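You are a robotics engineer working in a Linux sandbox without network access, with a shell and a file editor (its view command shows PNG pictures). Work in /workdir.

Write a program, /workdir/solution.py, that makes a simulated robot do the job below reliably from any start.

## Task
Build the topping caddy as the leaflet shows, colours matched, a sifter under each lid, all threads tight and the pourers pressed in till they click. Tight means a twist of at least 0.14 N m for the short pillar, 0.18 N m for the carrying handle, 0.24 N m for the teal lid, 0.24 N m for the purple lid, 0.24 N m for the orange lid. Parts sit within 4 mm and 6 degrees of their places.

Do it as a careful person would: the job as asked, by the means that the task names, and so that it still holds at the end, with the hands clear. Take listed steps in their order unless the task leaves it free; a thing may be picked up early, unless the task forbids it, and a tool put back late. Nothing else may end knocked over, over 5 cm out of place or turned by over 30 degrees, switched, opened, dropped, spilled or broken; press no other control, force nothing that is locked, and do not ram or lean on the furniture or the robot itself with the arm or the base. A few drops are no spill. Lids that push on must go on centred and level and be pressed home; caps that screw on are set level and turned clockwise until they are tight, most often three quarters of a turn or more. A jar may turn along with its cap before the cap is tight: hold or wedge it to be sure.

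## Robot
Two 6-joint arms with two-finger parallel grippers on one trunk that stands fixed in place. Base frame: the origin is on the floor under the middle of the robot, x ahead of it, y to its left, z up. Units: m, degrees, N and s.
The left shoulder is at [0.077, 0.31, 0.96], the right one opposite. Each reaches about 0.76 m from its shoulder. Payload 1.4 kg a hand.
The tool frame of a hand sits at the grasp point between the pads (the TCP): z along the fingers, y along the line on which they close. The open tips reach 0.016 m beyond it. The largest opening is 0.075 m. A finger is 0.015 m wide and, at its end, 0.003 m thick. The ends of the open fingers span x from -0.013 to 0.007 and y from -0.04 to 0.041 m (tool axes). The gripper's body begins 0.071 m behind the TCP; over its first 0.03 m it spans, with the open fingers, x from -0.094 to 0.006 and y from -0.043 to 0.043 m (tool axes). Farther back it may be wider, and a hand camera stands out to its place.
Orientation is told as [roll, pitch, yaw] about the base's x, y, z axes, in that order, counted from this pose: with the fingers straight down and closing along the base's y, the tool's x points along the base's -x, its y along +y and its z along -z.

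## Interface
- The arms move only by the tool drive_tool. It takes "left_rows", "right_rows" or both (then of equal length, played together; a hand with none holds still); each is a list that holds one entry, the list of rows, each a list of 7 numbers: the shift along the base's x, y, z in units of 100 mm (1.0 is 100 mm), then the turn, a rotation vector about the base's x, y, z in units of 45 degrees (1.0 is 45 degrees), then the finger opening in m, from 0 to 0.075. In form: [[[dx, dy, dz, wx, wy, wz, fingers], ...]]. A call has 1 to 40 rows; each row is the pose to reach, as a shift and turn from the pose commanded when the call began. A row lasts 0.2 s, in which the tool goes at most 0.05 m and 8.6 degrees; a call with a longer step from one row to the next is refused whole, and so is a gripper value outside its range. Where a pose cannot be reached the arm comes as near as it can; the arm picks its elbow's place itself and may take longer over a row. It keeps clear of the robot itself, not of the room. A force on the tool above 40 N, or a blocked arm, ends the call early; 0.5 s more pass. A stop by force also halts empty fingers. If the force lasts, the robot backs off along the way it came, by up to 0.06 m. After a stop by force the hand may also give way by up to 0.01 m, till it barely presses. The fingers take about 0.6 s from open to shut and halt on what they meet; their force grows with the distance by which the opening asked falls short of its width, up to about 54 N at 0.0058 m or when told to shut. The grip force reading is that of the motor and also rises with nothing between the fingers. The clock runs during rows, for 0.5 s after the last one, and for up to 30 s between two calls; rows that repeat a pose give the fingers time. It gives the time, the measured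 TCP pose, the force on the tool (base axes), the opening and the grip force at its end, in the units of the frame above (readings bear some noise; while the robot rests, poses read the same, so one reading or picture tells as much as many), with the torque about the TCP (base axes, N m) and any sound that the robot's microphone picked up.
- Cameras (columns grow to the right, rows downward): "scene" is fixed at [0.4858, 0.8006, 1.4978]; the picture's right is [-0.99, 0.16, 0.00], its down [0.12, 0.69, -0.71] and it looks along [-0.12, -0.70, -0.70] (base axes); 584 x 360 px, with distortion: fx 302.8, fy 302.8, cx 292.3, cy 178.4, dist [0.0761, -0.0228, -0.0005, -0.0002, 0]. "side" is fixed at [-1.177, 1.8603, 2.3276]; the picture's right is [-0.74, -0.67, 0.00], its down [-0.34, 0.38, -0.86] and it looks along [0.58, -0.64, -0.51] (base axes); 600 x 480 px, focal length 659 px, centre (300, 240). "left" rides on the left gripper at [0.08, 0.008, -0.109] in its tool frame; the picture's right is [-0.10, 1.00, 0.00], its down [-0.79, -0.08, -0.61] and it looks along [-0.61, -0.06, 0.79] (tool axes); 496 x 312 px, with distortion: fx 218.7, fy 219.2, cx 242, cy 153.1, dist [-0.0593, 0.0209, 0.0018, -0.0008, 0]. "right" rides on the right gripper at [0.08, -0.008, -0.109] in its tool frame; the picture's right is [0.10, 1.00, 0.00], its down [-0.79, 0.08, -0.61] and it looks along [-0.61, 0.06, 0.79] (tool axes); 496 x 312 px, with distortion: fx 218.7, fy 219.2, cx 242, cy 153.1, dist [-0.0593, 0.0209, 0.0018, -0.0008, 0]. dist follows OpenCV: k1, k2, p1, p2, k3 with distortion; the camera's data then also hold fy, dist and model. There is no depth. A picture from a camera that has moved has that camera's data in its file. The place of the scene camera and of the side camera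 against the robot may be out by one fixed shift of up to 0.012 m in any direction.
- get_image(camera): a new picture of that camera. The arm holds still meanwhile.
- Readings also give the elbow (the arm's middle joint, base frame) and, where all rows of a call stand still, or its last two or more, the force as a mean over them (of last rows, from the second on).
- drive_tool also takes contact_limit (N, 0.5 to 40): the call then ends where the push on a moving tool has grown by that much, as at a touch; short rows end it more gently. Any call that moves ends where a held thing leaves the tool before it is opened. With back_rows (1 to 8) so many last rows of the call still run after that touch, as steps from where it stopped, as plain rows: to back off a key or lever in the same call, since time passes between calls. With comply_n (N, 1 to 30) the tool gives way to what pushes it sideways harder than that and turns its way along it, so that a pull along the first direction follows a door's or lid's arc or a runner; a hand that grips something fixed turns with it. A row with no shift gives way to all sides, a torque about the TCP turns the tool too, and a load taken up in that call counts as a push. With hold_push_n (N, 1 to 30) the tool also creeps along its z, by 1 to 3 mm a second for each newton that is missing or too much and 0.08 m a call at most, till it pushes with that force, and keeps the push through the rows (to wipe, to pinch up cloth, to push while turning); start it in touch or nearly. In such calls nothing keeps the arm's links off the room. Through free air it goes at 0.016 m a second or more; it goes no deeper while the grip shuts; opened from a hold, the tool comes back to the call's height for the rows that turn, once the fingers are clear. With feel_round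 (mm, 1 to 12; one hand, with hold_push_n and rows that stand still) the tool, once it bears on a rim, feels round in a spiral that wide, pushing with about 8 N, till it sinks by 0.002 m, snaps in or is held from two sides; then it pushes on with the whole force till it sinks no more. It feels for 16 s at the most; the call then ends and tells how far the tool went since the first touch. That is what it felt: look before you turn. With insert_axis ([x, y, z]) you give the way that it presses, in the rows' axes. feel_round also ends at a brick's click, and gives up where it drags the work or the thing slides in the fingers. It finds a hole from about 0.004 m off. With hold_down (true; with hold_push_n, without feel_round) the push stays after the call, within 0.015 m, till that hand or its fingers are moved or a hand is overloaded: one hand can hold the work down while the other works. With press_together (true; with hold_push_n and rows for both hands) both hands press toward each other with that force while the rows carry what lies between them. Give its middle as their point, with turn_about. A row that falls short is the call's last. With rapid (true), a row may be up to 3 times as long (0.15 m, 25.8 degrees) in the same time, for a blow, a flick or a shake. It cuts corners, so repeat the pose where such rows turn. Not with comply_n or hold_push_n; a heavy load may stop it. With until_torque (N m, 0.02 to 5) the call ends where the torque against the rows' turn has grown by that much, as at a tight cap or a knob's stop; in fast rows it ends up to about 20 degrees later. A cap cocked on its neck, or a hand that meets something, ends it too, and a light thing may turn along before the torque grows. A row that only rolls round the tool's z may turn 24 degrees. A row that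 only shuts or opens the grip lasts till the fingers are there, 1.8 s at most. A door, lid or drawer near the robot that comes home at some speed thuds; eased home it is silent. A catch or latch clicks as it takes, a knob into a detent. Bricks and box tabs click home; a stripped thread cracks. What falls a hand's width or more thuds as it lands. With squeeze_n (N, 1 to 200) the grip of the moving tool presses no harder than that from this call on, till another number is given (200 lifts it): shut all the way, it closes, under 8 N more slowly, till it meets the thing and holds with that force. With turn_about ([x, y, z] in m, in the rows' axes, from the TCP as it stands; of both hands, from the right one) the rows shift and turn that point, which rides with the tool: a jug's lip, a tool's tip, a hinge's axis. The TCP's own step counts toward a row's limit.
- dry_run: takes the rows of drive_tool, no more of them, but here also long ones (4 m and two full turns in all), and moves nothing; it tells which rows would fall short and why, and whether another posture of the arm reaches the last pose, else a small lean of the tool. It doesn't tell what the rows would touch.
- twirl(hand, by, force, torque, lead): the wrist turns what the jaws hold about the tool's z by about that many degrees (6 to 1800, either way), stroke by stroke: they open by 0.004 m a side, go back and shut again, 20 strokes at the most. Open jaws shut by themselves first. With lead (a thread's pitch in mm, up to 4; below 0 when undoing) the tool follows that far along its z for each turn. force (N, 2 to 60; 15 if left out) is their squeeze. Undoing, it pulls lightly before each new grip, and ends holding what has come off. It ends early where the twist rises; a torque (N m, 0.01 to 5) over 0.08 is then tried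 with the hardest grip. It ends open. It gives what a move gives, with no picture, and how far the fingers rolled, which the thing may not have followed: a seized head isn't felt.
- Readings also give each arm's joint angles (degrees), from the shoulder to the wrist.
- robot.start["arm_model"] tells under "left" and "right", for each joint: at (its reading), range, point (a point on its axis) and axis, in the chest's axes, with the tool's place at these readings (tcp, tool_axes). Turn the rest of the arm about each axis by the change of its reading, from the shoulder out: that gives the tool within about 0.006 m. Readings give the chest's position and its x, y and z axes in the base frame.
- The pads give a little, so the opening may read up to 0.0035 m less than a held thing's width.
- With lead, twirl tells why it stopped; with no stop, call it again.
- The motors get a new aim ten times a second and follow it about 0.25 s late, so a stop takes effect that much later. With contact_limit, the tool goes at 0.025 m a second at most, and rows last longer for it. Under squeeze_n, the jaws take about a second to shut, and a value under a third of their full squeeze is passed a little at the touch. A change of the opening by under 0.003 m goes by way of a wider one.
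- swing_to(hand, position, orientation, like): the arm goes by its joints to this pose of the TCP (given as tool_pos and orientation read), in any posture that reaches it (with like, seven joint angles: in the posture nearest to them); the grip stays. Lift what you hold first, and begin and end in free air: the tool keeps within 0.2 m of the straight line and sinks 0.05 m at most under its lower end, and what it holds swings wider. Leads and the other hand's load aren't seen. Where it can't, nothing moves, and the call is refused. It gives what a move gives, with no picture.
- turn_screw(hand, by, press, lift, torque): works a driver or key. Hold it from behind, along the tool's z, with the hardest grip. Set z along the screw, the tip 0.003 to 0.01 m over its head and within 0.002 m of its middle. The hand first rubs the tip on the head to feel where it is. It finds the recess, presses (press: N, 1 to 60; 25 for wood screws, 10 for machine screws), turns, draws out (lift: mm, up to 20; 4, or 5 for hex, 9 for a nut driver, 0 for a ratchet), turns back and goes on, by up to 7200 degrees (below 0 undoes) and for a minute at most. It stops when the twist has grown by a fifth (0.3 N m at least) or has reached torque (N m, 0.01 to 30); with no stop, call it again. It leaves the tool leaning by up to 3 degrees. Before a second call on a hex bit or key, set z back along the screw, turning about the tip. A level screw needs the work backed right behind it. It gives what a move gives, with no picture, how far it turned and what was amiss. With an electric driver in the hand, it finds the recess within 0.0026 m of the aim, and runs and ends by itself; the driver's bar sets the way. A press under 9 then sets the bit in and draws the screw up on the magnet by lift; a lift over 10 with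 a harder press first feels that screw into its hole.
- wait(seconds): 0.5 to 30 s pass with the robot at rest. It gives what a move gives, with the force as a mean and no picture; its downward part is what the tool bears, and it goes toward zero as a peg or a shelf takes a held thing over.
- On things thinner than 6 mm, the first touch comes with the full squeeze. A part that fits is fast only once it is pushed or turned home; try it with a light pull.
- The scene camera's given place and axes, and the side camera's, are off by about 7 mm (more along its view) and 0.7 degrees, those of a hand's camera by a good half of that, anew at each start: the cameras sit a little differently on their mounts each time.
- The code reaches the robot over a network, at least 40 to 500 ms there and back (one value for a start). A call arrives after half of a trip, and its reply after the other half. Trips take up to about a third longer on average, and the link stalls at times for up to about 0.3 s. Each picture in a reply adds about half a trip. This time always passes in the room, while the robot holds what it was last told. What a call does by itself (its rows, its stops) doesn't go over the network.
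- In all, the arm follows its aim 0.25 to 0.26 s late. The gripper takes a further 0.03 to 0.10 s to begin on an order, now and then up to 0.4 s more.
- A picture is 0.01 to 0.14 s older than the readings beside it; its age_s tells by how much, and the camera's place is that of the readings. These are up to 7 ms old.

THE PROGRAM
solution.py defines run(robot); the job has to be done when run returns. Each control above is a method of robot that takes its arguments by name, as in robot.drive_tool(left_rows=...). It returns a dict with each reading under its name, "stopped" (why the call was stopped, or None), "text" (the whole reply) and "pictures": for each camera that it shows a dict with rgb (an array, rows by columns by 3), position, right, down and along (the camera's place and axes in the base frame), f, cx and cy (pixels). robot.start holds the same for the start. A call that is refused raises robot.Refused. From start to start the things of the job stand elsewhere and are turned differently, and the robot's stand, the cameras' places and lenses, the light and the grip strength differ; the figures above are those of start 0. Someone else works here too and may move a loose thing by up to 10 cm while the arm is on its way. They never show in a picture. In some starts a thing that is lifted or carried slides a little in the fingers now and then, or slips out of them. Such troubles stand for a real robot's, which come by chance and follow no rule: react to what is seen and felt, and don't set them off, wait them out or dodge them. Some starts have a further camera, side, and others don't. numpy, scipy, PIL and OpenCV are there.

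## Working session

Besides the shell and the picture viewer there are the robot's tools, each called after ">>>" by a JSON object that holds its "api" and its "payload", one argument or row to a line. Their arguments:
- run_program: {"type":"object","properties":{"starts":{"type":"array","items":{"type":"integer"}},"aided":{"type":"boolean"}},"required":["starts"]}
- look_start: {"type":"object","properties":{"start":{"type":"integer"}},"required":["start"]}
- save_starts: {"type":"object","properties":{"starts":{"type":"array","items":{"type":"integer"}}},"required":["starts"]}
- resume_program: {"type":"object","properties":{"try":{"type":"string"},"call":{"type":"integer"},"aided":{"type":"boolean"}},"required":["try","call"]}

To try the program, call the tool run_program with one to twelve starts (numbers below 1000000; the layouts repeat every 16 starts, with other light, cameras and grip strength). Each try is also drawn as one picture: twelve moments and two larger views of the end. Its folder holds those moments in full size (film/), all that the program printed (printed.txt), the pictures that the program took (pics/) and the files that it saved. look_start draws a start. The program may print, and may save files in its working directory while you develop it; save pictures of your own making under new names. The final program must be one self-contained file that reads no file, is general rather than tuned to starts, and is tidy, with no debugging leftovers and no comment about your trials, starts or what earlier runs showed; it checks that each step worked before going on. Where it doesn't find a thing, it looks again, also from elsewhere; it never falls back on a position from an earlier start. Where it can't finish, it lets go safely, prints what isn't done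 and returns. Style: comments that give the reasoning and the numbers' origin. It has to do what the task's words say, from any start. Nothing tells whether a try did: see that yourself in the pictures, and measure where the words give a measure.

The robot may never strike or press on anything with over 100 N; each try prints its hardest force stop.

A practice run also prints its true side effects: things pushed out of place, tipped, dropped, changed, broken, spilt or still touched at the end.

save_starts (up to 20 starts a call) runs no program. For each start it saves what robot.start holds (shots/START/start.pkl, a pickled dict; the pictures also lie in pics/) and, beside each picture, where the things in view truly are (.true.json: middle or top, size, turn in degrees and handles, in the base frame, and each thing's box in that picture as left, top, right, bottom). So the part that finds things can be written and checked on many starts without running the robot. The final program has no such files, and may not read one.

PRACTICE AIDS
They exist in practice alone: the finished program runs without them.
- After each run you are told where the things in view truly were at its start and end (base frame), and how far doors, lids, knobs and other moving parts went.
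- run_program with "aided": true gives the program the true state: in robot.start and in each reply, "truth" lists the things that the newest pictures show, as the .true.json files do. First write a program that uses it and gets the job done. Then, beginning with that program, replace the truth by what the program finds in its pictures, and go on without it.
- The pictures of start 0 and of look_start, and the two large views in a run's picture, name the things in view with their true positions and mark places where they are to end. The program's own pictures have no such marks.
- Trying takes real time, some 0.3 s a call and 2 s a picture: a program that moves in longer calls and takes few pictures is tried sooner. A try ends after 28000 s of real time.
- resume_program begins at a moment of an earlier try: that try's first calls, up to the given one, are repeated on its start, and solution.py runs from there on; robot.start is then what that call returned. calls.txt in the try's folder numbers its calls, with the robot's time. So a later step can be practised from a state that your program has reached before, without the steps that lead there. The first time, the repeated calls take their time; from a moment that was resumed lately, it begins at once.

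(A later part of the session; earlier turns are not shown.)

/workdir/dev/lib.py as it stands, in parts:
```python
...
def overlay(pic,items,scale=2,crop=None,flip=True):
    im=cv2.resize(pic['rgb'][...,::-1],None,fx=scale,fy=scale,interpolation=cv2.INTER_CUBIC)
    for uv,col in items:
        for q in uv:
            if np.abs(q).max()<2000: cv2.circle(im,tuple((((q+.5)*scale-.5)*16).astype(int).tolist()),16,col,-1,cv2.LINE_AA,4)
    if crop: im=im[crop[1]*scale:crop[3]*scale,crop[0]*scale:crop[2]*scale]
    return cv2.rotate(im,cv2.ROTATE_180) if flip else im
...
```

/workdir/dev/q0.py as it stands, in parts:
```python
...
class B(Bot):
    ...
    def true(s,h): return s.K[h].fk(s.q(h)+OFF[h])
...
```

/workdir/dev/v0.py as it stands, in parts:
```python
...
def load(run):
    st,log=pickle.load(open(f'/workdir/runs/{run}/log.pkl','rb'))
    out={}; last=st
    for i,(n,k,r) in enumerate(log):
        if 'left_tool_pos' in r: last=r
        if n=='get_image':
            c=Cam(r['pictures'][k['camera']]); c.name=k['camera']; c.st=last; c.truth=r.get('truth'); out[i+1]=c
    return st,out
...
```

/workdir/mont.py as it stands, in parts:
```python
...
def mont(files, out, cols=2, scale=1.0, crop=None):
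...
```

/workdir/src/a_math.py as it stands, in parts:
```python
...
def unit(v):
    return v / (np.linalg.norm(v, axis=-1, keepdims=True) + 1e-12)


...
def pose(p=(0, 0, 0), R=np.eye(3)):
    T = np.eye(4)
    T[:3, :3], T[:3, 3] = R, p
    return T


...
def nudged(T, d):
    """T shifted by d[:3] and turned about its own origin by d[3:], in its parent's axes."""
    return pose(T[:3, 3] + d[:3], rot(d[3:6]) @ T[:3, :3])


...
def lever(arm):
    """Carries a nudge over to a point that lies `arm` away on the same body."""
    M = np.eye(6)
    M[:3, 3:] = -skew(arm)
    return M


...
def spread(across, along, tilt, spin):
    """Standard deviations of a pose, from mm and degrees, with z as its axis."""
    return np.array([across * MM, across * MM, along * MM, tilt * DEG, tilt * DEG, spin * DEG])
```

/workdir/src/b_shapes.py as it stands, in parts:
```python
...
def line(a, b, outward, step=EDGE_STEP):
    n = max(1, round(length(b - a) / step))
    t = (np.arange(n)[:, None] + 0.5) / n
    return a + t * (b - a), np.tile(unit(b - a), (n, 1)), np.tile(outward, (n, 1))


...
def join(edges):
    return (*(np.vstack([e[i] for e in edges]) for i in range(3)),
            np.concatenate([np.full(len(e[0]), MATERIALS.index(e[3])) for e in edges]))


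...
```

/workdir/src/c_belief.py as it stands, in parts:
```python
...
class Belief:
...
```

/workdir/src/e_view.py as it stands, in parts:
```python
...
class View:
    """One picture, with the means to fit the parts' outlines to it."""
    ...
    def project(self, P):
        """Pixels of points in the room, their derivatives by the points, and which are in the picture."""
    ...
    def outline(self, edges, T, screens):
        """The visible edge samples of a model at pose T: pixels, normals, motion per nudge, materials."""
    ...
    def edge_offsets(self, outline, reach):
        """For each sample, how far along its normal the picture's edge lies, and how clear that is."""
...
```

```bash
cd /workdir; cat dev/lib0.py dev/lib.py dev/f1.py dev/v0.py; cat solution.py; cat mont.py
```

```text
import numpy as np, cv2, pickle, time, os
from scipy.spatial.transform import Rotation as Rot
R0=np.diag([-1.,1.,-1.])
def rpy2R(o): return Rot.from_euler('xyz',o,degrees=True).as_matrix()@R0
def R2rpy(R): return Rot.from_matrix(R@R0).as_euler('xyz',degrees=True)
def rv(R): return Rot.from_matrix(R).as_rotvec()
def Rv(v): return Rot.from_rotvec(v).as_matrix()
class Bot:
    def __init__(s,robot):
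        s.r=robot; s.st=robot.start; s.log=[]; s.grip={h:s.st[h+'_grip_width'] for h in('left','right')}
        s.grip={h:min(0.075,max(0,g)) for h,g in s.grip.items()}
    def call(s,name,**k):
        r=getattr(s.r,name)(**k)
        s.log.append((name,k,r))
        if name!='dry_run' and 'left_tool_pos' in r: s.st=r
        return r
    def pos(s,h): return np.array(s.st[h+'_tool_pos'])
    def R(s,h): return rpy2R(s.st[h+'_orientation'])
    def rel(s,h,d=(0,0,0),w=(0,0,0),grip=None,step=0.04,astep=8,hold=0,**k):
        d=np.array(d,float); w=np.array(w,float)
        if grip is not None: s.grip[h]=grip
        n=int(max(1,np.ceil(np.linalg.norm(d)/step),np.ceil(np.linalg.norm(w)/astep)))
        rows=[[*(d*i/n*10),*(w*i/n/45),s.grip[h]] for i in range(1,n+1)]
        rows+=[rows[-1]]*hold
        return s.call('drive_tool',**{h+'_rows':[[list(map(float,r)) for r in rows]]},**k)
    def go(s,h,p,o=None,**k):
        R=s.R(h) if o is None else (rpy2R(o) if np.ndim(o)==1 else o)
        return s.rel(h,np.array(p)-s.pos(h),np.degrees(rv(R@s.R(h).T)),**k)
    def pic(s,c):
        r=s.call('get_image',camera=c); return r['pictures'][c]
    def show(s,h,tag=''):
        t=s.st
        print(tag,'t=%.1f'%t['time_s'],h,t[h+'_tool_pos'],t[h+'_orientation'],'F',t[h+'_wrist_force'],'T',t[h+'_ft_torque'],'w',t[h+'_grip_width'],t[h+'_gripper_force'],'q',t[h+'_joint angles'],t['stopped'])
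    def save(s,n='log.pkl'): pickle.dump((s.r.start,s.log),open(n,'wb'))
CAMPOS={'left':np.array([0.08,0.008,-0.109]),'right':np.array([0.08,-0.008,-0.109])}
def viewpose(h,target,dist,yaw,pitch,ang=20,side=0):
    """TCP pose so that target lies ang degrees from the tool z (toward the fingers) at dist from the camera"""
    R=rpy2R([0,pitch,yaw]); a=np.radians(ang)
    d=np.array([-np.sin(a),np.tan(np.radians(side)),np.cos(a)]); d/=np.linalg.norm(d)
    return np.array(target)-R@(CAMPOS[h]+d*dist),R
import glob,sys,pickle
for _f in sorted(glob.glob('/workdir/src/*.py')): exec(compile(open(_f).read(),_f,'exec'))
np.set_printoptions(suppress=True,linewidth=220,precision=3)
def overlay(pic,items,scale=2,crop=None,flip=True):
    im=cv2.resize(pic['rgb'][...,::-1],None,fx=scale,fy=scale,interpolation=cv2.INTER_CUBIC)
    for uv,col in items:
        for q in uv:
            if np.abs(q).max()<2000: cv2.circle(im,tuple((((q+.5)*scale-.5)*16).astype(int).tolist()),16,col,-1,cv2.LINE_AA,4)
    if crop: im=im[crop[1]*scale:crop[3]*scale,crop[0]*scale:crop[2]*scale]
    return cv2.rotate(im,cv2.ROTATE_180) if flip else im
sys.path.insert(0,'/workdir')
from mont import mont
# fit the finger outline and the mount errors over all saved starts
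from lib import *
from scipy.optimize import least_squares
FO=FINGER_OUTLINE.copy()
def finger_edges(width,FO):
    E=[]
    for s in(1,-1):
        Q=(FO+Y*width/2)*[1,s,1]
        for a,b,o in zip(Q,Q[1:],[(-1,-s,0),(-1,-s,0),(0,-s,1),(1,0,1),(1,s,0),(1,s,0)]): E.append((*line(a,b,np.array(o,float)),'black'))
    return lambda eye: join(E)
V=[]
for s in range(16):
    st=pickle.load(open(f'/workdir/shots/{s}/start.pkl','rb')); B=Belief()
    for h in('left','right'):
        a=Arm(B,h,st); v=View(st['pictures'][h],a.camera,[]); V.append((s,a,v,st['pictures'][h]))
ims=[]
for s,a,v,pic in V[:12]:
    J=-a.camera.relative_jacobian(a); J=lever(a.world()[:3,3]-a.camera.world()[:3,3])@J
    f=v.fit(finger_edges(a.width,FO),a.world(),J@a.belief.cov@J.T,[]); a.belief.correct(J,f.before,f.nudge,f.after)
    print(s,a.side,f.matched,f.shown,difference(a.camera.local,a.mount)*[1e3,1e3,1e3,57,57,57])
    ims.append(overlay(pic,[(v.last[1][v.last[2]],(0,255,0)),(v.last[1][~v.last[2]],(0,0,255))],2,(100,100,400,240)))
mont(ims,'../v/a.png',3,1)
# geometry measuring tools (development only)
import numpy as np, cv2, pickle
from scipy.ndimage import map_coordinates
from scipy.optimize import least_squares
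from lib0 import *
class Cam:
    def __init__(s,pic):
        s.img=pic['rgb'].astype(np.float32); s.p=np.array(pic['position'],float)
        s.R=Rot.from_matrix(np.array([pic['right'],pic['down'],pic['along']]).T).as_matrix()
        s.K=np.array([[pic['f'],0,pic['cx']],[0,pic.get('fy',pic['f']),pic['cy']],[0,0,1.]]); s.d=np.array(pic.get('dist',[0]*5),float)
        s.R0,s.p0=s.R.copy(),s.p.copy()
    def proj(s,P,R=None,p=None):
        R=s.R if R is None else R; p=s.p if p is None else p
        Q=(np.atleast_2d(P)-p)@R; x=Q[:,0]/Q[:,2]; y=Q[:,1]/Q[:,2]; r=np.minimum(x*x+y*y,4); k1,k2,p1,p2,k3=s.d
        g=1+r*(k1+r*(k2+r*k3))
        return np.c_[s.K[0,0]*(x*g+2*p1*x*y+p2*(r+2*x*x))+s.K[0,2], s.K[1,1]*(y*g+p1*(r+2*y*y)+2*p2*x*y)+s.K[1,2]]
    def ray(s,uv):
        n=cv2.undistortPointsIter(np.array(uv,float).reshape(-1,1,2),s.K,s.d,None,None,(3,30,1e-9)).reshape(-1,2)
        return np.c_[n,np.ones(len(n))]@s.R.T
    def plane(s,uv,z):
        d=s.ray(uv); return s.p+d*((z-s.p[2])/d[:,2])[:,None]
    def sample(s,uv): 
        return np.stack([map_coordinates(s.img[...,c],[uv[...,1],uv[...,0]],order=1,mode='nearest') for c in range(3)],-1)
def load(run):
    st,log=pickle.load(open(f'/workdir/runs/{run}/log.pkl','rb'))
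    out={}; last=st
    for i,(n,k,r) in enumerate(log):
        if 'left_tool_pos' in r: last=r
        if n=='get_image':
            c=Cam(r['pictures'][k['camera']]); c.name=k['camera']; c.st=last; c.truth=r.get('truth'); out[i+1]=c
    return st,out
def edges(cam,P,T,L):
    uv=cam.proj(P); t=cam.proj(P+T*1e-4)-uv; t/=np.linalg.norm(t,axis=1)[:,None]+1e-12; n=np.c_[t[:,1],-t[:,0]]
    ss=np.arange(-L-1,L+1.01,0.25)
    I=sum(cam.sample(uv[:,None]+n[:,None]*ss[None,:,None]+t[:,None]*a) for a in(-1,0,1))/3
    G=np.linalg.norm(I[:,8:]-I[:,:-8],axis=2); s2=ss[4:-4]
    k=np.argmax(G*np.exp(-0.5*(s2/L)**2),1); 
    for _ in range(3):
        k=np.clip(k,1,len(s2)-2); i=np.arange(len(k)); k=k+np.argmax(np.c_[G[i,k-1],G[i,k],G[i,k+1]],1)-1
    ok=(k>0)&(k<len(s2)-1); k=np.clip(k,1,len(s2)-2)
    a,b,c=G[i,k-1],G[i,k],G[i,k+1]; off=s2[k]+0.25*np.clip(0.5*(a-c)/(a-2*b+c-1e-9),-1,1)
    H,W=cam.img.shape[:2]
    ok&=(b>10)&(uv[:,0]>3)&(uv[:,0]<W-4)&(uv[:,1]>3)&(uv[:,1]<H-4)&((P-cam.p)@cam.R[:,2]>0.03)
    return uv+n*off[:,None],n,ok
def circ(c,r,n=36):
    a=np.arange(n)*2*np.pi/n; u=np.c_[np.cos(a),np.sin(a),0*a]; return np.array(c)+r*u,np.c_[-u[:,1],u[:,0],0*a]
def seg(a,b,n=20):
    a,b=np.array(a,float),np.array(b,float); t=(np.arange(n)+.5)/n; return a+t[:,None]*(b-a),np.tile((b-a)/np.linalg.norm(b-a),(n,1))
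def draw(cam,pts,scale=3,crop=None,flip=True):
    im=cv2.resize(cam.img[...,::-1].astype(np.uint8),None,fx=scale,fy=scale,interpolation=cv2.INTER_CUBIC)
    for uv,col in pts:
        for q in uv:
            if np.abs(q).max()<2000: cv2.circle(im,tuple((((q+.5)*scale-.5)*16).astype(int).tolist()),16,col,-1,cv2.LINE_AA,4)
    if crop: im=im[crop[1]*scale:crop[3]*scale,crop[0]*scale:crop[2]*scale]
    return cv2.rotate(im,cv2.ROTATE_180) if flip else im
import sys; sys.path.insert(0,'/workdir/dev')
from q0 import *
def run(robot):
    b=B(robot); h='left'
    b.tgo(h,[0.40,0.1,0.90],[0,-10,-60])
    for ax in range(3):
        for sg in (1,-1):
            out=[]; p0=b.pos(h); R=b.R(h)
            for i in range(8):
                d=np.zeros(3); d[ax]=0.001*sg; b.rel(h,d); out.append(((b.pos(h)-p0)*1e3).round(1).tolist())
            print(ax,sg,out,b.st[h+'_wrist_force'],np.degrees(rv(b.R(h)@R.T)).round(2))
    p0=b.pos(h)
    for i in range(3):
        b.call('wait',seconds=1); print('wait',((b.pos(h)-p0)*1e3).round(1),b.st[h+'_wrist_force'])
    b.tgo(h,[0.3955,0.061,0.81],[0,0,-90],grip=0.04); b.pic('left')
    b.tgo(h,[0.3955,0.061,0.771],[0,0,-90],n=1,contact_limit=8); b.pic('left')
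    r=b.rel(h,grip=0.0,squeeze_n=40); b.show(h); b.tr('base')
    r=b.rel(h,[0,-0.07,0],step=0.01); b.show(h); b.tr('base')
    r=b.rel(h,[0,0,0],[0,0,15],astep=3); b.show(h); b.tr('base')
    r=b.rel(h,[0.02,0,0],[0,0,-15],astep=3); b.show(h); b.tr('base')
    b.rel(h,grip=0.04); b.rel(h,[0,0,0.08]); b.pic('scene'); b.tr('base')
    b.save()
import sys, cv2, numpy as np
def mont(files, out, cols=2, scale=1.0, crop=None):
    ims=[]
    for f in files:
        im=cv2.imread(f) if isinstance(f,str) else f
        if crop: im=im[crop[1]:crop[3],crop[0]:crop[2]]
        im=cv2.resize(im,None,fx=scale,fy=scale,interpolation=cv2.INTER_CUBIC if scale>1 else cv2.INTER_AREA)
        if isinstance(f,str):
            cv2.putText(im,'/'.join(f.split('/')[-3:])[-28:],(3,12),cv2.FONT_HERSHEY_SIMPLEX,0.4,(0,255,255),1)
        ims.append(im)
    h=max(i.shape[0] for i in ims); w=max(i.shape[1] for i in ims)
    rows=(len(ims)+cols-1)//cols
    M=np.zeros((rows*h,cols*w,3),np.uint8)
    for k,i in enumerate(ims):
        M[k//cols*h:k//cols*h+i.shape[0],k%cols*w:k%cols*w+i.shape[1]]=i
    cv2.imwrite(out,M)
if __name__=='__main__':
    import argparse
    a=argparse.ArgumentParser(); a.add_argument('files',nargs='+'); a.add_argument('-o',default='v/m.png'); a.add_argument('-c',type=int,default=2); a.add_argument('-s',type=float,default=1); a.add_argument('--crop',type=int,nargs=4)
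    a=a.parse_args(); mont(a.files,a.o,a.c,a.s,a.crop)
```

```bash
cd /workdir; ls start0/pics pics runs/003_start0 runs/003_start0/pics; python3 -c "
import json
d=json.load(open('shots/0/pics/000_scene.true.json'))
print(json.dumps(d)[:5000])"; ls shots/0/pics; cat dev/q0.py dev/kin.py
```

```text
pics:

runs/003_start0:
calls.txt
film
film.png
log.pkl
pics
printed.txt
solution.py

runs/003_start0/pics:
000_left.json
000_left.png
000_right.json
000_right.png
000_scene.json
000_scene.png
000_side.json
000_side.png
003_left.json
003_left.png
006_left.json
006_left.png
008_left.json
008_left.png
011_left.json
011_left.png
013_left.json
013_left.png
016_left.json
016_left.png
018_left.json
018_left.png
023_left.json
023_left.png
026_left.json
026_left.png
031_left.json
031_left.png
033_left.json
033_left.png
038_left.json
038_left.png
040_left.json
040_left.png
045_left.json
045_left.png
049_right.json
049_right.png
051_right.json
051_right.png
056_right.json
056_right.png
059_right.json
059_right.png
063_right.json
063_right.png
066_right.json
066_right.png
070_right.json
070_right.png
075_right.json
075_right.png
077_right.json
077_right.png
082_right.json
082_right.png
084_right.json
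084_right.png
087_right.json
087_right.png

start0/pics:
000_left.json
000_left.png
000_right.json
000_right.png
000_scene.json
000_scene.png
000_side.json
000_side.png
{"time_s": 0.0, "things": [{"name": "caddy base", "centre": [0.478, 0.062, 0.757], "size": [0.232, 0.176, 0.034], "yaw": -89.0, "tilt": 0, "foot_top_z": [0.74, 0.774], "box": [235, 159, 294, 218]}, {"name": "guard plate", "centre": [0.588, 0.402, 0.751], "size": [0.232, 0.176, 0.022], "yaw": -92.0, "tilt": 0, "foot_top_z": [0.74, 0.762], "box": [192, 244, 269, 341]}, {"name": "green cruet", "centre": [0.737, -0.113, 0.807], "size": [0.047, 0.047, 0.135], "yaw": -141.0, "tilt": 0, "foot_top_z": [0.74, 0.875], "box": [176, 132, 196, 167]}, {"name": "red cruet", "centre": [0.732, -0.255, 0.807], "size": [0.047, 0.047, 0.135], "yaw": -139.0, "tilt": 0, "foot_top_z": [0.74, 0.875], "box": [181, 110, 199, 144]}, {"name": "yellow cruet", "centre": [0.621, -0.153, 0.807], "size": [0.047, 0.047, 0.135], "yaw": -144.0, "tilt": 0, "foot_top_z": [0.74, 0.875], "box": [211, 123, 228, 158]}, {"name": "teal shaker", "centre": [0.45, 0.37, 0.784], "size": [0.047, 0.047, 0.088], "yaw": -65.0, "tilt": 0, "foot_top_z": [0.74, 0.828], "box": [273, 243, 291, 275]}, {"name": "sifter insert", "centre": [0.342, 0.268, 0.749], "size": [0.042, 0.042, 0.018], "yaw": -85.0, "tilt": 0, "foot_top_z": [0.74, 0.758], "box": [307, 223, 321, 237]}, {"name": "purple shaker", "centre": [0.449, 0.497, 0.784], "size": [0.047, 0.047, 0.088], "yaw": -83.0, "tilt": 0, "foot_top_z": [0.74, 0.828], "box": [280, 289, 301, 325]}, {"name": "sifter insert", "centre": [0.349, 0.351, 0.749], "size": [0.042, 0.042, 0.018], "yaw": -70.0, "tilt": 0, "foot_top_z": [0.74, 0.758], "box": [310, 246, 325, 262]}, {"name": "orange shaker", "centre": [0.423, 0.251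, 0.784], "size": [0.047, 0.047, 0.088], "yaw": -62.0, "tilt": 0, "foot_top_z": [0.74, 0.828], "box": [278, 207, 295, 237]}, {"name": "sifter insert", "centre": [0.371, 0.483, 0.749], "size": [0.042, 0.042, 0.018], "yaw": -46.0, "tilt": 0, "foot_top_z": [0.74, 0.758], "box": [312, 292, 329, 311]}, {"name": "short pillar", "centre": [0.449, -0.102, 0.768], "size": [0.026, 0.023, 0.057], "yaw": -113.0, "tilt": 0, "foot_top_z": [0.74, 0.797], "box": [263, 146, 270, 159]}, {"name": "carrying handle", "centre": [0.535, -0.32, 0.813], "size": [0.032, 0.032, 0.134], "yaw": -90.0, "tilt": 0, "foot_top_z": [0.746, 0.88], "box": [234, 97, 244, 125]}, {"name": "green pourer", "centre": [0.535, -0.26, 0.776], "size": [0.026, 0.026, 0.06], "yaw": -90.0, "tilt": 0, "foot_top_z": [0.746, 0.806], "box": [238, 122, 244, 133]}, {"name": "red pourer", "centre": [0.535, -0.14, 0.776], "size": [0.026, 0.026, 0.06], "yaw": -90.0, "tilt": 0, "foot_top_z": [0.746, 0.806], "box": [239, 139, 246, 151]}, {"name": "yellow pourer", "centre": [0.535, -0.2, 0.776], "size": [0.026, 0.026, 0.06], "yaw": -90.0, "tilt": 0, "foot_top_z": [0.746, 0.806], "box": [239, 130, 245, 142]}]}
000_left.json
000_left.png
000_left.true.json
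000_right.json
000_right.png
000_right.true.json
000_scene.json
000_scene.png
000_scene.true.json
000_side.json
000_side.png
000_side.true.json
from lib0 import *
from kin import Kin
OFF={'left':np.array([-0.05,2.15,-2.06,3.19,2.36,0.27]),'right':np.array([1.52,-2.78,3.73,-5.14,1.57,-1.78])}
class B(Bot):
    def __init__(s,r):
        super().__init__(r); st=r.start if 'arm_model' in r.start else pickle.load(open('/workdir/shots/0/start.pkl','rb'))
        s.K={h:Kin(st,h) for h in OFF}
    def q(s,h): return np.array(s.st[h+'_joint angles'])[s.K[h].idx]
    def true(s,h): return s.K[h].fk(s.q(h)+OFF[h])
    def tgo(s,h,p,o,n=2,**k):
        q,e=s.K[h].ik(np.array(p),rpy2R(o),s.q(h)); p,R=s.K[h].fk(q-OFF[h])
        for i in range(n): r=s.go(h,p,R,**k)
        s.show(h,'tgo err %s'%((s.pos(h)-p)*1e3).round(1)); return r
    def tr(s,*names):
        for t in s.st.get('truth',[]):
            if any(n in t['name'] for n in names): print('   truth',t['name'],t['centre'],t['yaw'],t['tilt'])
import numpy as np, pickle
from lib0 import *
class Kin:
    def __init__(s,start,h):
        m=start['arm_model'][h]; s.idx=[i for i in range(7) if np.linalg.norm(m['axis'][i])>0]
        C=np.array(start['chest axes']).T; c=np.array(start['chest position'])
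        s.at=np.array(m['at'])[s.idx]; s.rng=np.array(m['range'])[s.idx]
        s.pt=np.array(m['point'])[s.idx]@C.T+c; s.ax=np.array(m['axis'])[s.idx]@C.T; s.ax/=np.linalg.norm(s.ax,axis=1)[:,None]
        s.p=C@m['tcp']+c; s.R=Rot.from_matrix(C@np.array(m['tool_axes']).T).as_matrix()
    def fk(s,q,jac=False):
        R=np.eye(3); t=np.zeros(3); A=[];P=[]
        for i in range(6):
            A.append(R@s.ax[i]); P.append(R@s.pt[i]+t)
            Q=Rv(s.ax[i]*np.radians(q[i]-s.at[i]))
            t=t+R@(s.pt[i]-Q@s.pt[i]); R=R@Q
        p=R@s.p+t; Rr=R@s.R
        if not jac: return p,Rr
        J=np.array([np.r_[np.cross(a,p-o),a] for a,o in zip(A,P)]).T
        return p,Rr,J
    def ik(s,p,R,q0=None):
        q=np.array(s.at if q0 is None else q0,float)
        for it in range(60):
            pp,RR,J=s.fk(q,True); e=np.r_[p-pp,rv(R@RR.T)]
            if np.linalg.norm(e)<1e-6: break
            dq=np.degrees(np.linalg.solve(J.T@J+1e-5*np.eye(6),J.T@e))
            q=q+dq*min(1,20/np.abs(dq).max())
        return q,np.linalg.norm(e)
    def margin(s,q): return np.minimum(q-s.rng[:,0],s.rng[:,1]-q)
if __name__=='__main__':
    st=pickle.load(open('/workdir/shots/0/start.pkl','rb'))
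    k=Kin(st,'left')
    print(k.pt,k.ax)
    print(k.fk([-3.3,31.1,61,85.9,89.9,-3.4]))
    for yaw in (0,90,-90):
        print('yaw',yaw,' j4 by radial dist from (0.06,0.3)')
        rs=np.arange(0.15,0.72,0.05)
        print('     ',' '.join('%5.2f'%r for r in rs))
        for z in np.arange(1.06,0.73,-0.02):
            o=[]
            for r in rs:
                q,e=k.ik(np.array([0.06+r,0.3,z]),rpy2R([0,0,yaw]),[0,30,70,70,90,yaw])
                o.append('%5.0f'%q[3] if e<1e-3 and k.margin(q)[[0,1,2,4,5]].min()>0 else '    -')
            print('%.2f '%z,' '.join(o))
```

View /workdir/start0/pics/000_scene.png

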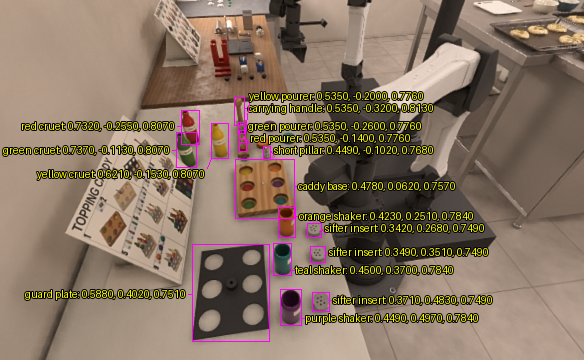

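```bash
cd /workdir; rm -f v/*.png; python3 - <<'E'
import cv2,glob
from mont import mont
fs=sorted(glob.glob('runs/003_start0/pics/0[0-9][0-9]_*.png'))
fs=[f for f in fs if '000_' not in f]
ims=[]
for f in fs:
    im=cv2.rotate(cv2.imread(f),cv2.ROTATE_180); cv2.putText(im,f[-13:],(3,12),0,0.4,(0,255,255),1); ims.append(im)
mont(ims[:12],'v/a.png',3,1); mont(ims[14:26],'v/b.png',3,1)
E
```

```text
(no output)
```

View /workdir/v/a.png

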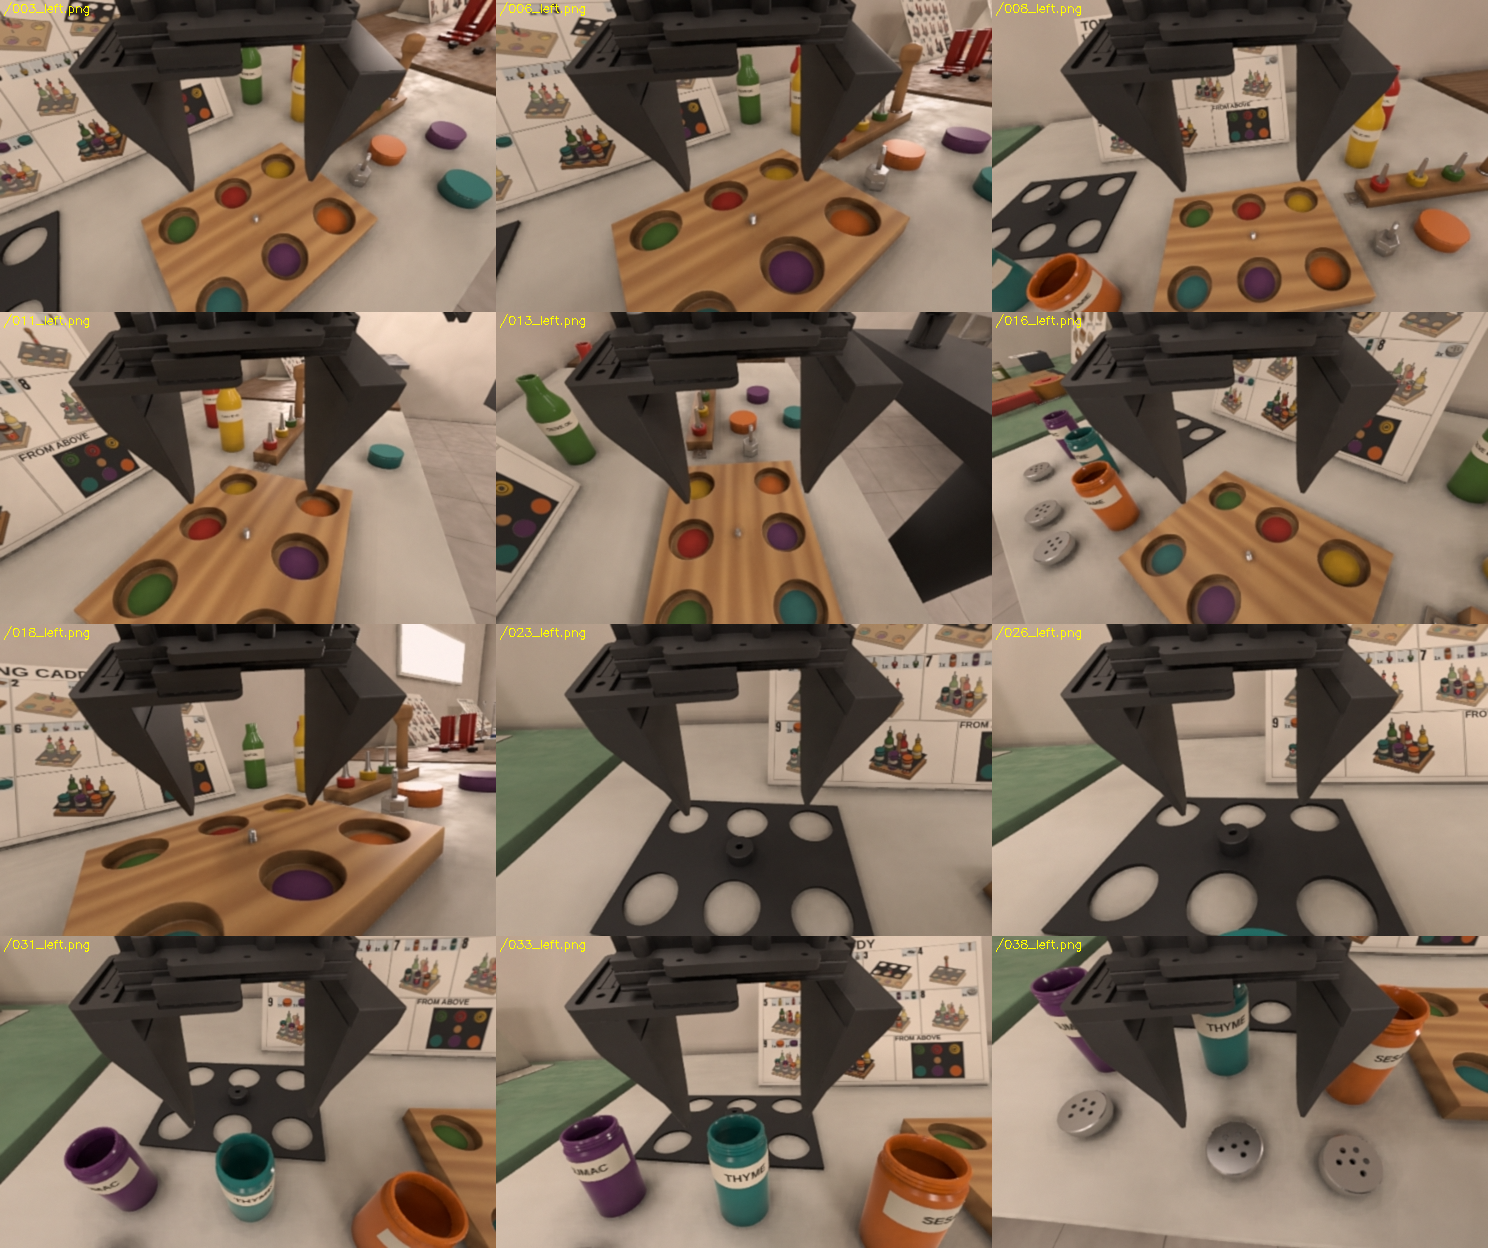

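View /workdir/v/b.png

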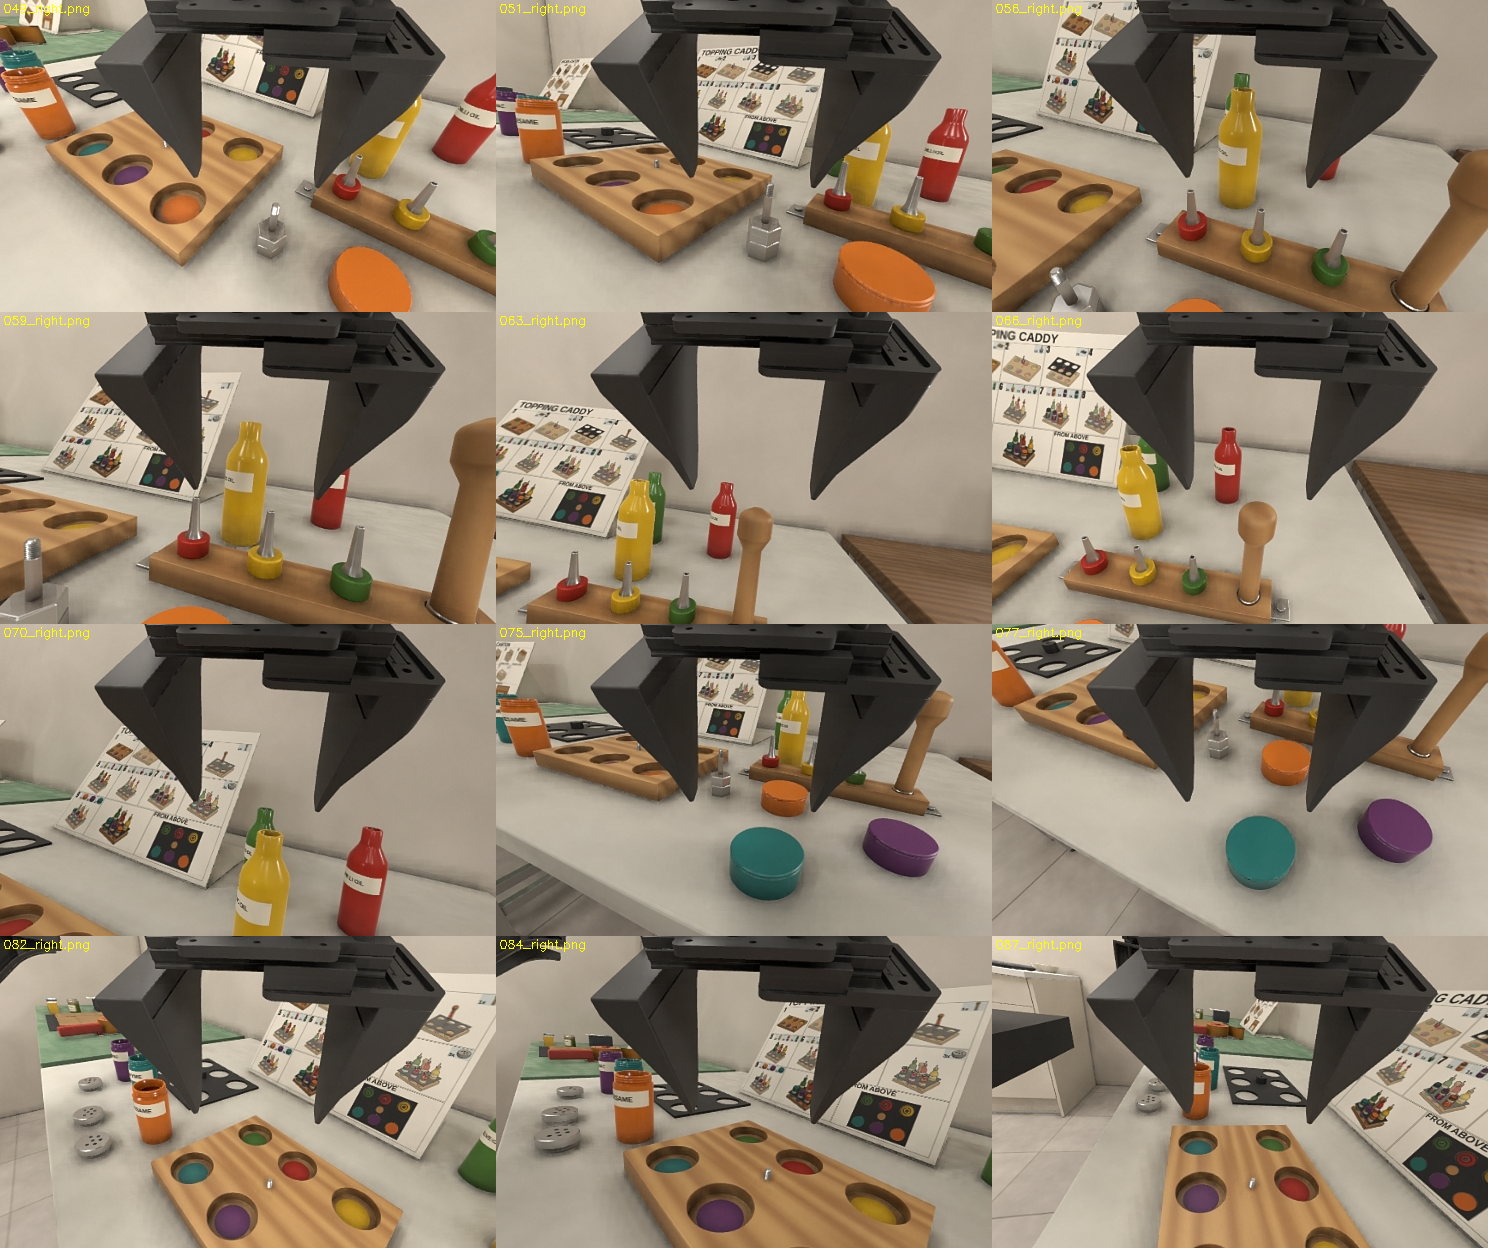

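```bash
cd /workdir/dev; rm -f ../v/*.png; python3 f1.py; python3 - <<'E'
import sys; sys.path.insert(0,'/workdir')
import cv2,numpy as np
from mont import mont
ims=[]
for f in ['005_right','007_right','009_right','011_right','024_left','026_left']:
    im=cv2.imread(f'/workdir/runs/004_start0/pics/{f}.png')[110:250,120:380]
    im=(255*(im/255.)**0.6).astype(np.uint8)
    ims.append(cv2.rotate(im,cv2.ROTATE_180))
mont(ims,'../v/b.png',2,3)
E
```

```text
0 left 80 113 [ 0.894 -1.145  6.597 -0.096 -0.307  0.464]
0 right 92 113 [ 1.53   0.569  8.887 -0.458 -0.083 -0.251]
1 left 79 113 [-0.618  5.017  7.45  -0.01   0.098  0.233]
1 right 91 112 [ 4.544  3.427  3.241 -0.295  0.035 -0.231]
2 left 89 113 [-2.717  3.976  8.306 -0.324 -0.081  0.614]
2 right 89 113 [-0.114 -2.025 11.845 -0.361  0.017 -0.145]
3 left 91 111 [ 6.219  6.814 -0.887  0.185 -0.175  0.486]
3 right 91 113 [ 1.5   -0.296  5.799 -0.166 -0.061 -0.158]
4 left 89 112 [ 3.931  2.133  2.882 -0.019 -0.185  0.313]
4 right 94 110 [ 8.382  0.163 -4.068 -0.317 -0.011 -0.496]
5 left 89 112 [0.376 0.907 4.308 0.24  0.017 0.319]
5 right 93 113 [ 4.54  -0.056  6.309 -0.038  0.277 -0.1  ][ WARN:0@0.006] global loadsave.cpp:275 findDecoder imread_('/workdir/runs/004_start0/pics/005_right.png'): can't open/read file: check file path/integrity
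Traceback (most recent call last):
  File "<stdin>", line 6, in <module>
TypeError: 'NoneType' object is not subscriptable
```

View /workdir/v/b.png

```text
The path /workdir/v/b.png does not exist. Please provide a valid path.
```

```bash
cd /workdir/dev; ls ../runs/004_start0/pics/*.png; python3 - <<'E'
import sys; sys.path.insert(0,'/workdir')
import cv2,numpy as np
from mont import mont
from v0 import load
st,C=load('004_start0')
print([(k,c.name,c.st[c.name+'_grip_width']) for k,c in C.items() if c.name in('left','right')])
ims=[]
for k in [5,7,9,11,24,26]:
    im=C[k].img[110:250,120:380,::-1]
    im=(255*(im/255.)**0.6).astype(np.uint8)
    ims.append(cv2.rotate(im,cv2.ROTATE_180))
mont(ims,'../v/b.png',2,3)
E
```

```text
../runs/004_start0/pics/000_left.png
../runs/004_start0/pics/000_right.png
../runs/004_start0/pics/000_scene.png
../runs/004_start0/pics/000_side.png
../runs/004_start0/pics/006_right.png
../runs/004_start0/pics/008_right.png
../runs/004_start0/pics/011_right.png
../runs/004_start0/pics/013_right.png
../runs/004_start0/pics/015_right.png
../runs/004_start0/pics/022_right.png
../runs/004_start0/pics/023_left.png
../runs/004_start0/pics/024_scene.png
../runs/004_start0/pics/027_right.png
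../runs/004_start0/pics/029_left.png
../runs/004_start0/pics/031_left.png
../runs/004_start0/pics/033_left.png
../runs/004_start0/pics/036_left.png
../runs/004_start0/pics/037_right.png
../runs/004_start0/pics/041_right.png
../runs/004_start0/pics/042_left.png
../runs/004_start0/pics/046_right.png
../runs/004_start0/pics/047_left.png
[(5, 'right', 0.0749), (7, 'right', 0.05), (9, 'right', 0.0248), (11, 'right', 0.0), (13, 'right', 0.0749), (18, 'right', 0.0749), (19, 'left', 0.0747), (23, 'right', 0.0749), (24, 'left', 0.0747), (26, 'left', 0.0501), (28, 'left', 0.0249), (30, 'left', 0.0), (31, 'right', 0.0749), (34, 'right', 0.0749), (35, 'left', 0.075), (38, 'right', 0.0749), (39, 'left', 0.075)]
```

View /workdir/v/b.png

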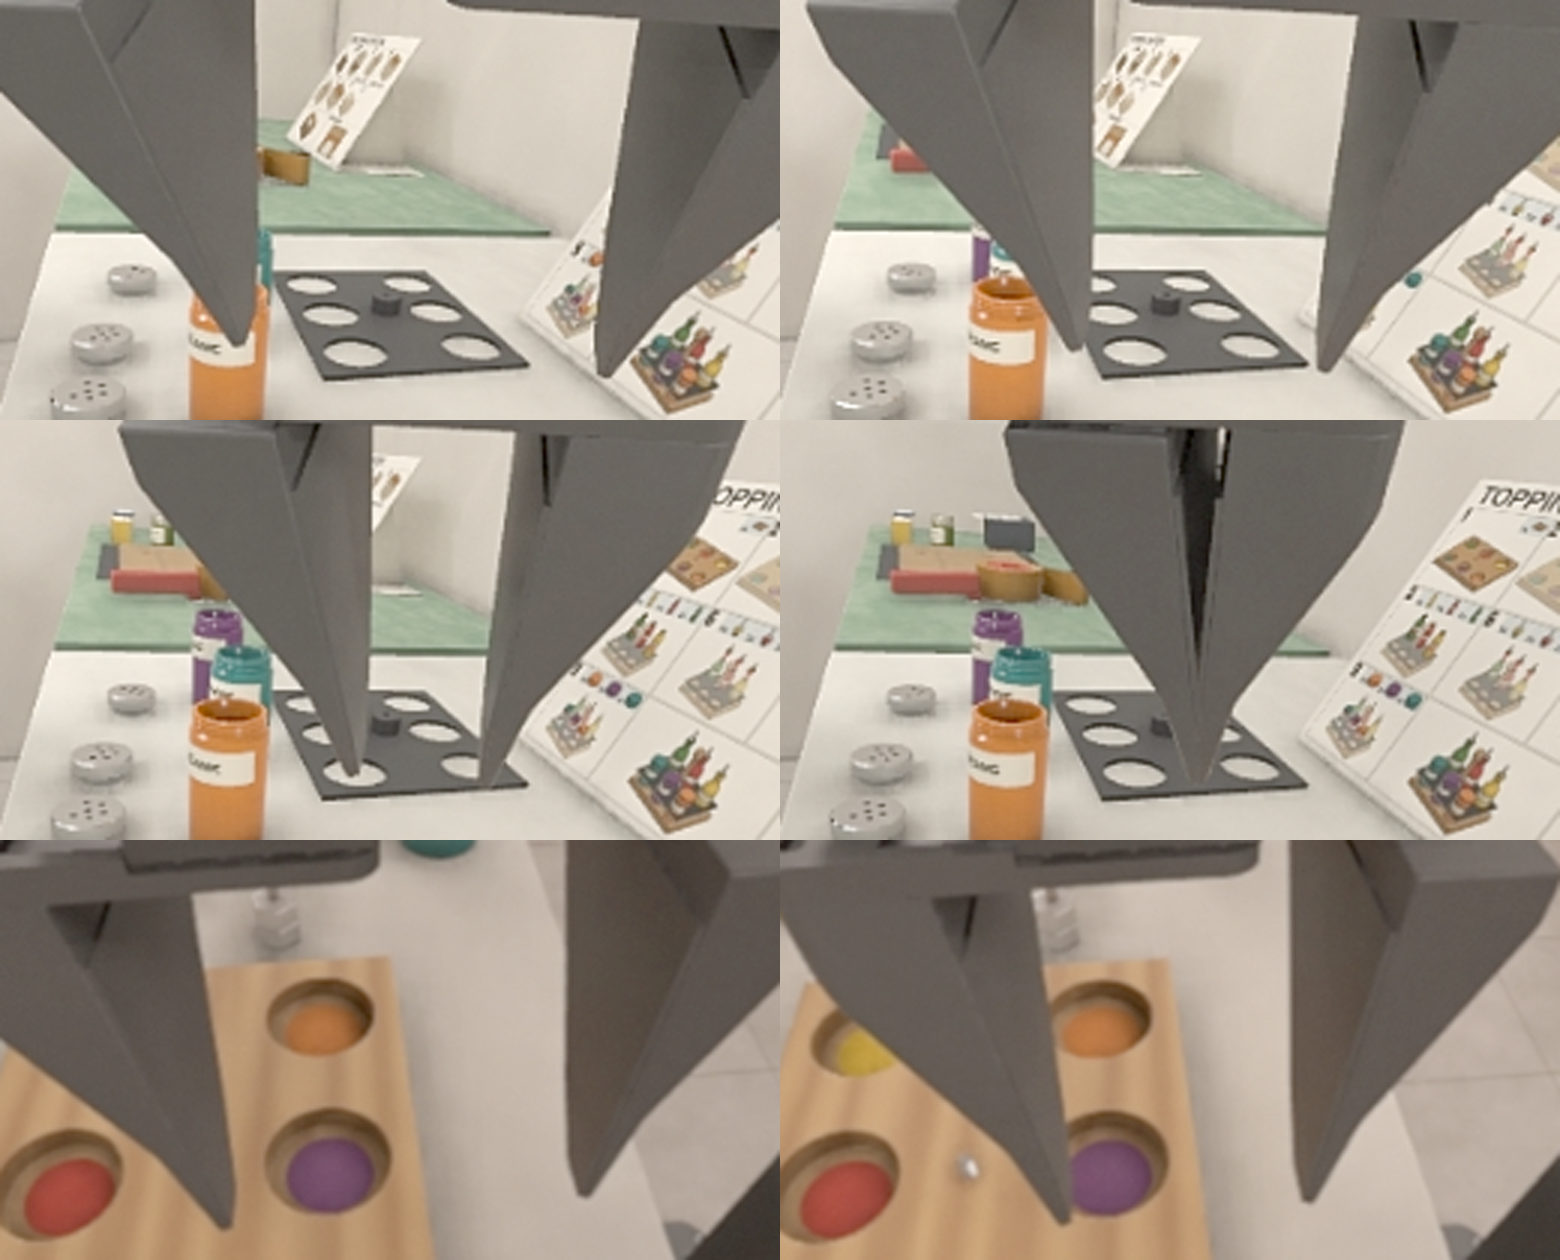

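```bash
cd /workdir/dev; rm -f ../v/*.png; cat > f2.py <<'E'
from lib import *
from scipy.optimize import least_squares
FO=np.array([(-40,1.5,-26),(-6,0,16),(7,0,16),(7,2,16),(7.5,7,0),(8,20,-30)])*MM
OUT=[(-1,-1,0),(0,-1,1),(1,0,1),(1,1,0),(1,1,0)]
V=[];cams=[]
for s in range(16):
    st=pickle.load(open(f'/workdir/shots/{s}/start.pkl','rb'))
    for h in('left','right'):
        B=Belief();a=Arm(B,h,st); cams.append(a.mount); V.append((len(cams)-1,a.width,st['pictures'][h]))
st,log=pickle.load(open('/workdir/runs/004_start0/log.pkl','rb'))
for k,w in ((7,.05),(9,.0248),(13,.0749),(26,.0501),(28,.0249),(24,.0747)):
    h=log[k-1][1]['camera']; V.append((int(h=='right'),w,log[k-1][2]['pictures'][h]))
class F:
    def world(s): return s.T
views=[]
for c,w,p in V:
    f=F(); f.T=cams[c]; views.append(View(p,f,[]))
E=np.zeros((32,6))
def segs(FO,w):
    return [((a+Y*w/2)*[1,s,1],(b+Y*w/2)*[1,s,1],np.array(o,float)*[1,s,1]) for s in(1,-1) for a,b,o in zip(FO,FO[1:],OUT)]
sig=spread(2.5,2.5,.35,.35)
for it in range(5):
    D=[]
    for (c,w,p),v in zip(V,views):
        v.camera.T=nudged(cams[c],E[c])
        ed=lambda eye:join([(*line(a,b,o,1*MM),'black') for a,b,o in segs(FO,w)])
        T=pose()
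        if it<2:
            J=lever(-v.camera.T[:3,3]); f=v.fit(ed,T,J@np.diag((sig*1.5)**2)@J.T,[]); T=nudged(T,f.nudge)
        rays=[];idx=[]
        for k,(a,b,o) in enumerate(segs(FO,w)):
            o_=v.outline(lambda eye:join([(*line(a,b,o,1*MM),'black')]),T,[])
            if not len(o_[0]): continue
            off,cl=v.edge_offsets(o_,3 if it<3 else 2); uv=(o_[0]+o_[1]*off[:,None])[cl>0.2]
            if not len(uv): continue
            K=np.array([[v.focal[0],0,v.centre[0]],[0,v.focal[1],v.centre[1]],[0,0,1]])
            n=cv2.undistortPoints(uv[:,None],K,np.array(v.lens,float)).reshape(-1,2)
            rays.append(np.c_[n,np.ones(len(n))]); idx+= [k]*len(n)
        D.append((np.vstack(rays),np.array(idx)))
    F0=FO.copy()
    def res(x,split=False):
        fo=F0+x[:18].reshape(6,3)*MM; e=x[18:].reshape(32,6)*sig; R=[]
        for (c,w,p),(rays,idx) in zip(V,D):
            C=nudged(cams[c],e[c]); S=segs(fo,w)
            n=unit(np.array([np.cross(a-C[:3,3],b-C[:3,3]) for a,b,o in S]))@C[:3,:3]
            R.append((rays*n[idx]).sum(1)/np.linalg.norm(n[idx,:2],axis=1)*219)
        if split: return R
        r=np.concatenate(R); r=r/0.3/np.sqrt(1+(r/0.6)**2)**.5
        pr=np.array([[.3,3,.3],[3,3,3],[1,1,.3],[1,1,.3],[3,3,5],[3,3,.3]])
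        return np.r_[r,x[18:],((fo-FO0)/MM/pr).ravel()]
    if it==0: FO0=FO.copy()
    r=least_squares(res,np.r_[np.zeros(18),(E/sig).ravel()],max_nfev=8)
    FO=F0+r.x[:18].reshape(6,3)*MM; E=r.x[18:].reshape(32,6)*sig
    R=np.concatenate(res(r.x,1)); print(it,len(R),np.median(np.abs(R))*1.48,(FO/MM).round(2).tolist())
print((E*[1e3,1e3,1e3,57,57,57]).mean(0),(E*[1e3,1e3,1e3,57,57,57]).std(0)); print(np.linalg.norm(E[:,:3],axis=1)*1e3); print(E[::2].mean(0)*1e3,E[1::2].mean(0)*1e3); print(E[:2]*1e3)
ims=[]
for i in (0,1,32,33,35,36):
    c,w,p=V[i]; v=views[i]; v.camera.T=nudged(cams[c],E[c])
    ims.append(overlay(p,[(v.project(np.vstack([line(a,b,o,1*MM)[0] for a,b,o in segs(FO,w)]))[0],(0,255,0))],3,(120,110,380,250)))
mont(ims,'../v/a.png',2,1)
E
time python3 f2.py
```

```text
0 8395 0.22712496534465743 [[-40.58, 1.83, -25.46], [-5.75, -0.34, 11.92], [3.32, -0.05, 16.35], [8.09, 2.69, 14.94], [8.92, 8.05, -12.4], [8.89, 15.27, -30.02]]
1 8238 0.16888449999364194 [[-40.34, 1.72, -25.68], [-6.35, -0.3, 10.94], [3.56, -0.09, 15.59], [8.7, 1.85, 16.41], [7.96, 7.65, -12.13], [8.3, 14.75, -30.02]]
2 8279 0.15790844910133203 [[-40.27, 1.7, -25.75], [-6.64, -0.3, 10.65], [3.6, -0.07, 15.44], [8.49, 1.8, 16.7], [7.86, 7.63, -12.27], [8.17, 14.7, -30.02]]
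3 8219 0.15375227377530554 [[-40.29, 1.71, -25.73], [-6.68, -0.32, 10.44], [3.77, -0.09, 15.46], [8.47, 1.84, 16.65], [7.91, 7.62, -12.3], [8.17, 14.74, -30.02]]
4 8222 0.15160151944593603 [[-40.28, 1.7, -25.74], [-6.85, -0.3, 10.39], [3.8, -0.07, 15.55], [8.46, 1.84, 16.58], [7.88, 7.62, -12.3], [8.14, 14.73, -30.02]]
[ 0.951  0.422 -0.56  -0.168  0.011 -0.025] [3.04  2.306 4.504 0.202 0.255 0.283]
[ 3.309  5.509  5.535  5.886  7.017  8.086  8.741  1.68   3.2   11.21   1.09   4.395  6.138  8.625  5.852  2.902  3.438  4.861  3.06   4.111 10.513  8.954  2.655  4.302  3.703  4.273  9.315  8.13   1.46   5.829  6.196
  3.269]
[ 0.961  0.691 -1.267 -2.85   0.628  0.371] [ 0.941  0.152  0.146 -3.061 -0.233 -1.253]
[[-0.369 -2.495  2.142 -8.187 -3.201  1.765]
 [ 0.363  1.028  5.4   -5.958 -3.175 -2.709]]
real	1m31.949s
user	1m40.348s
sys	0m0.483s
```

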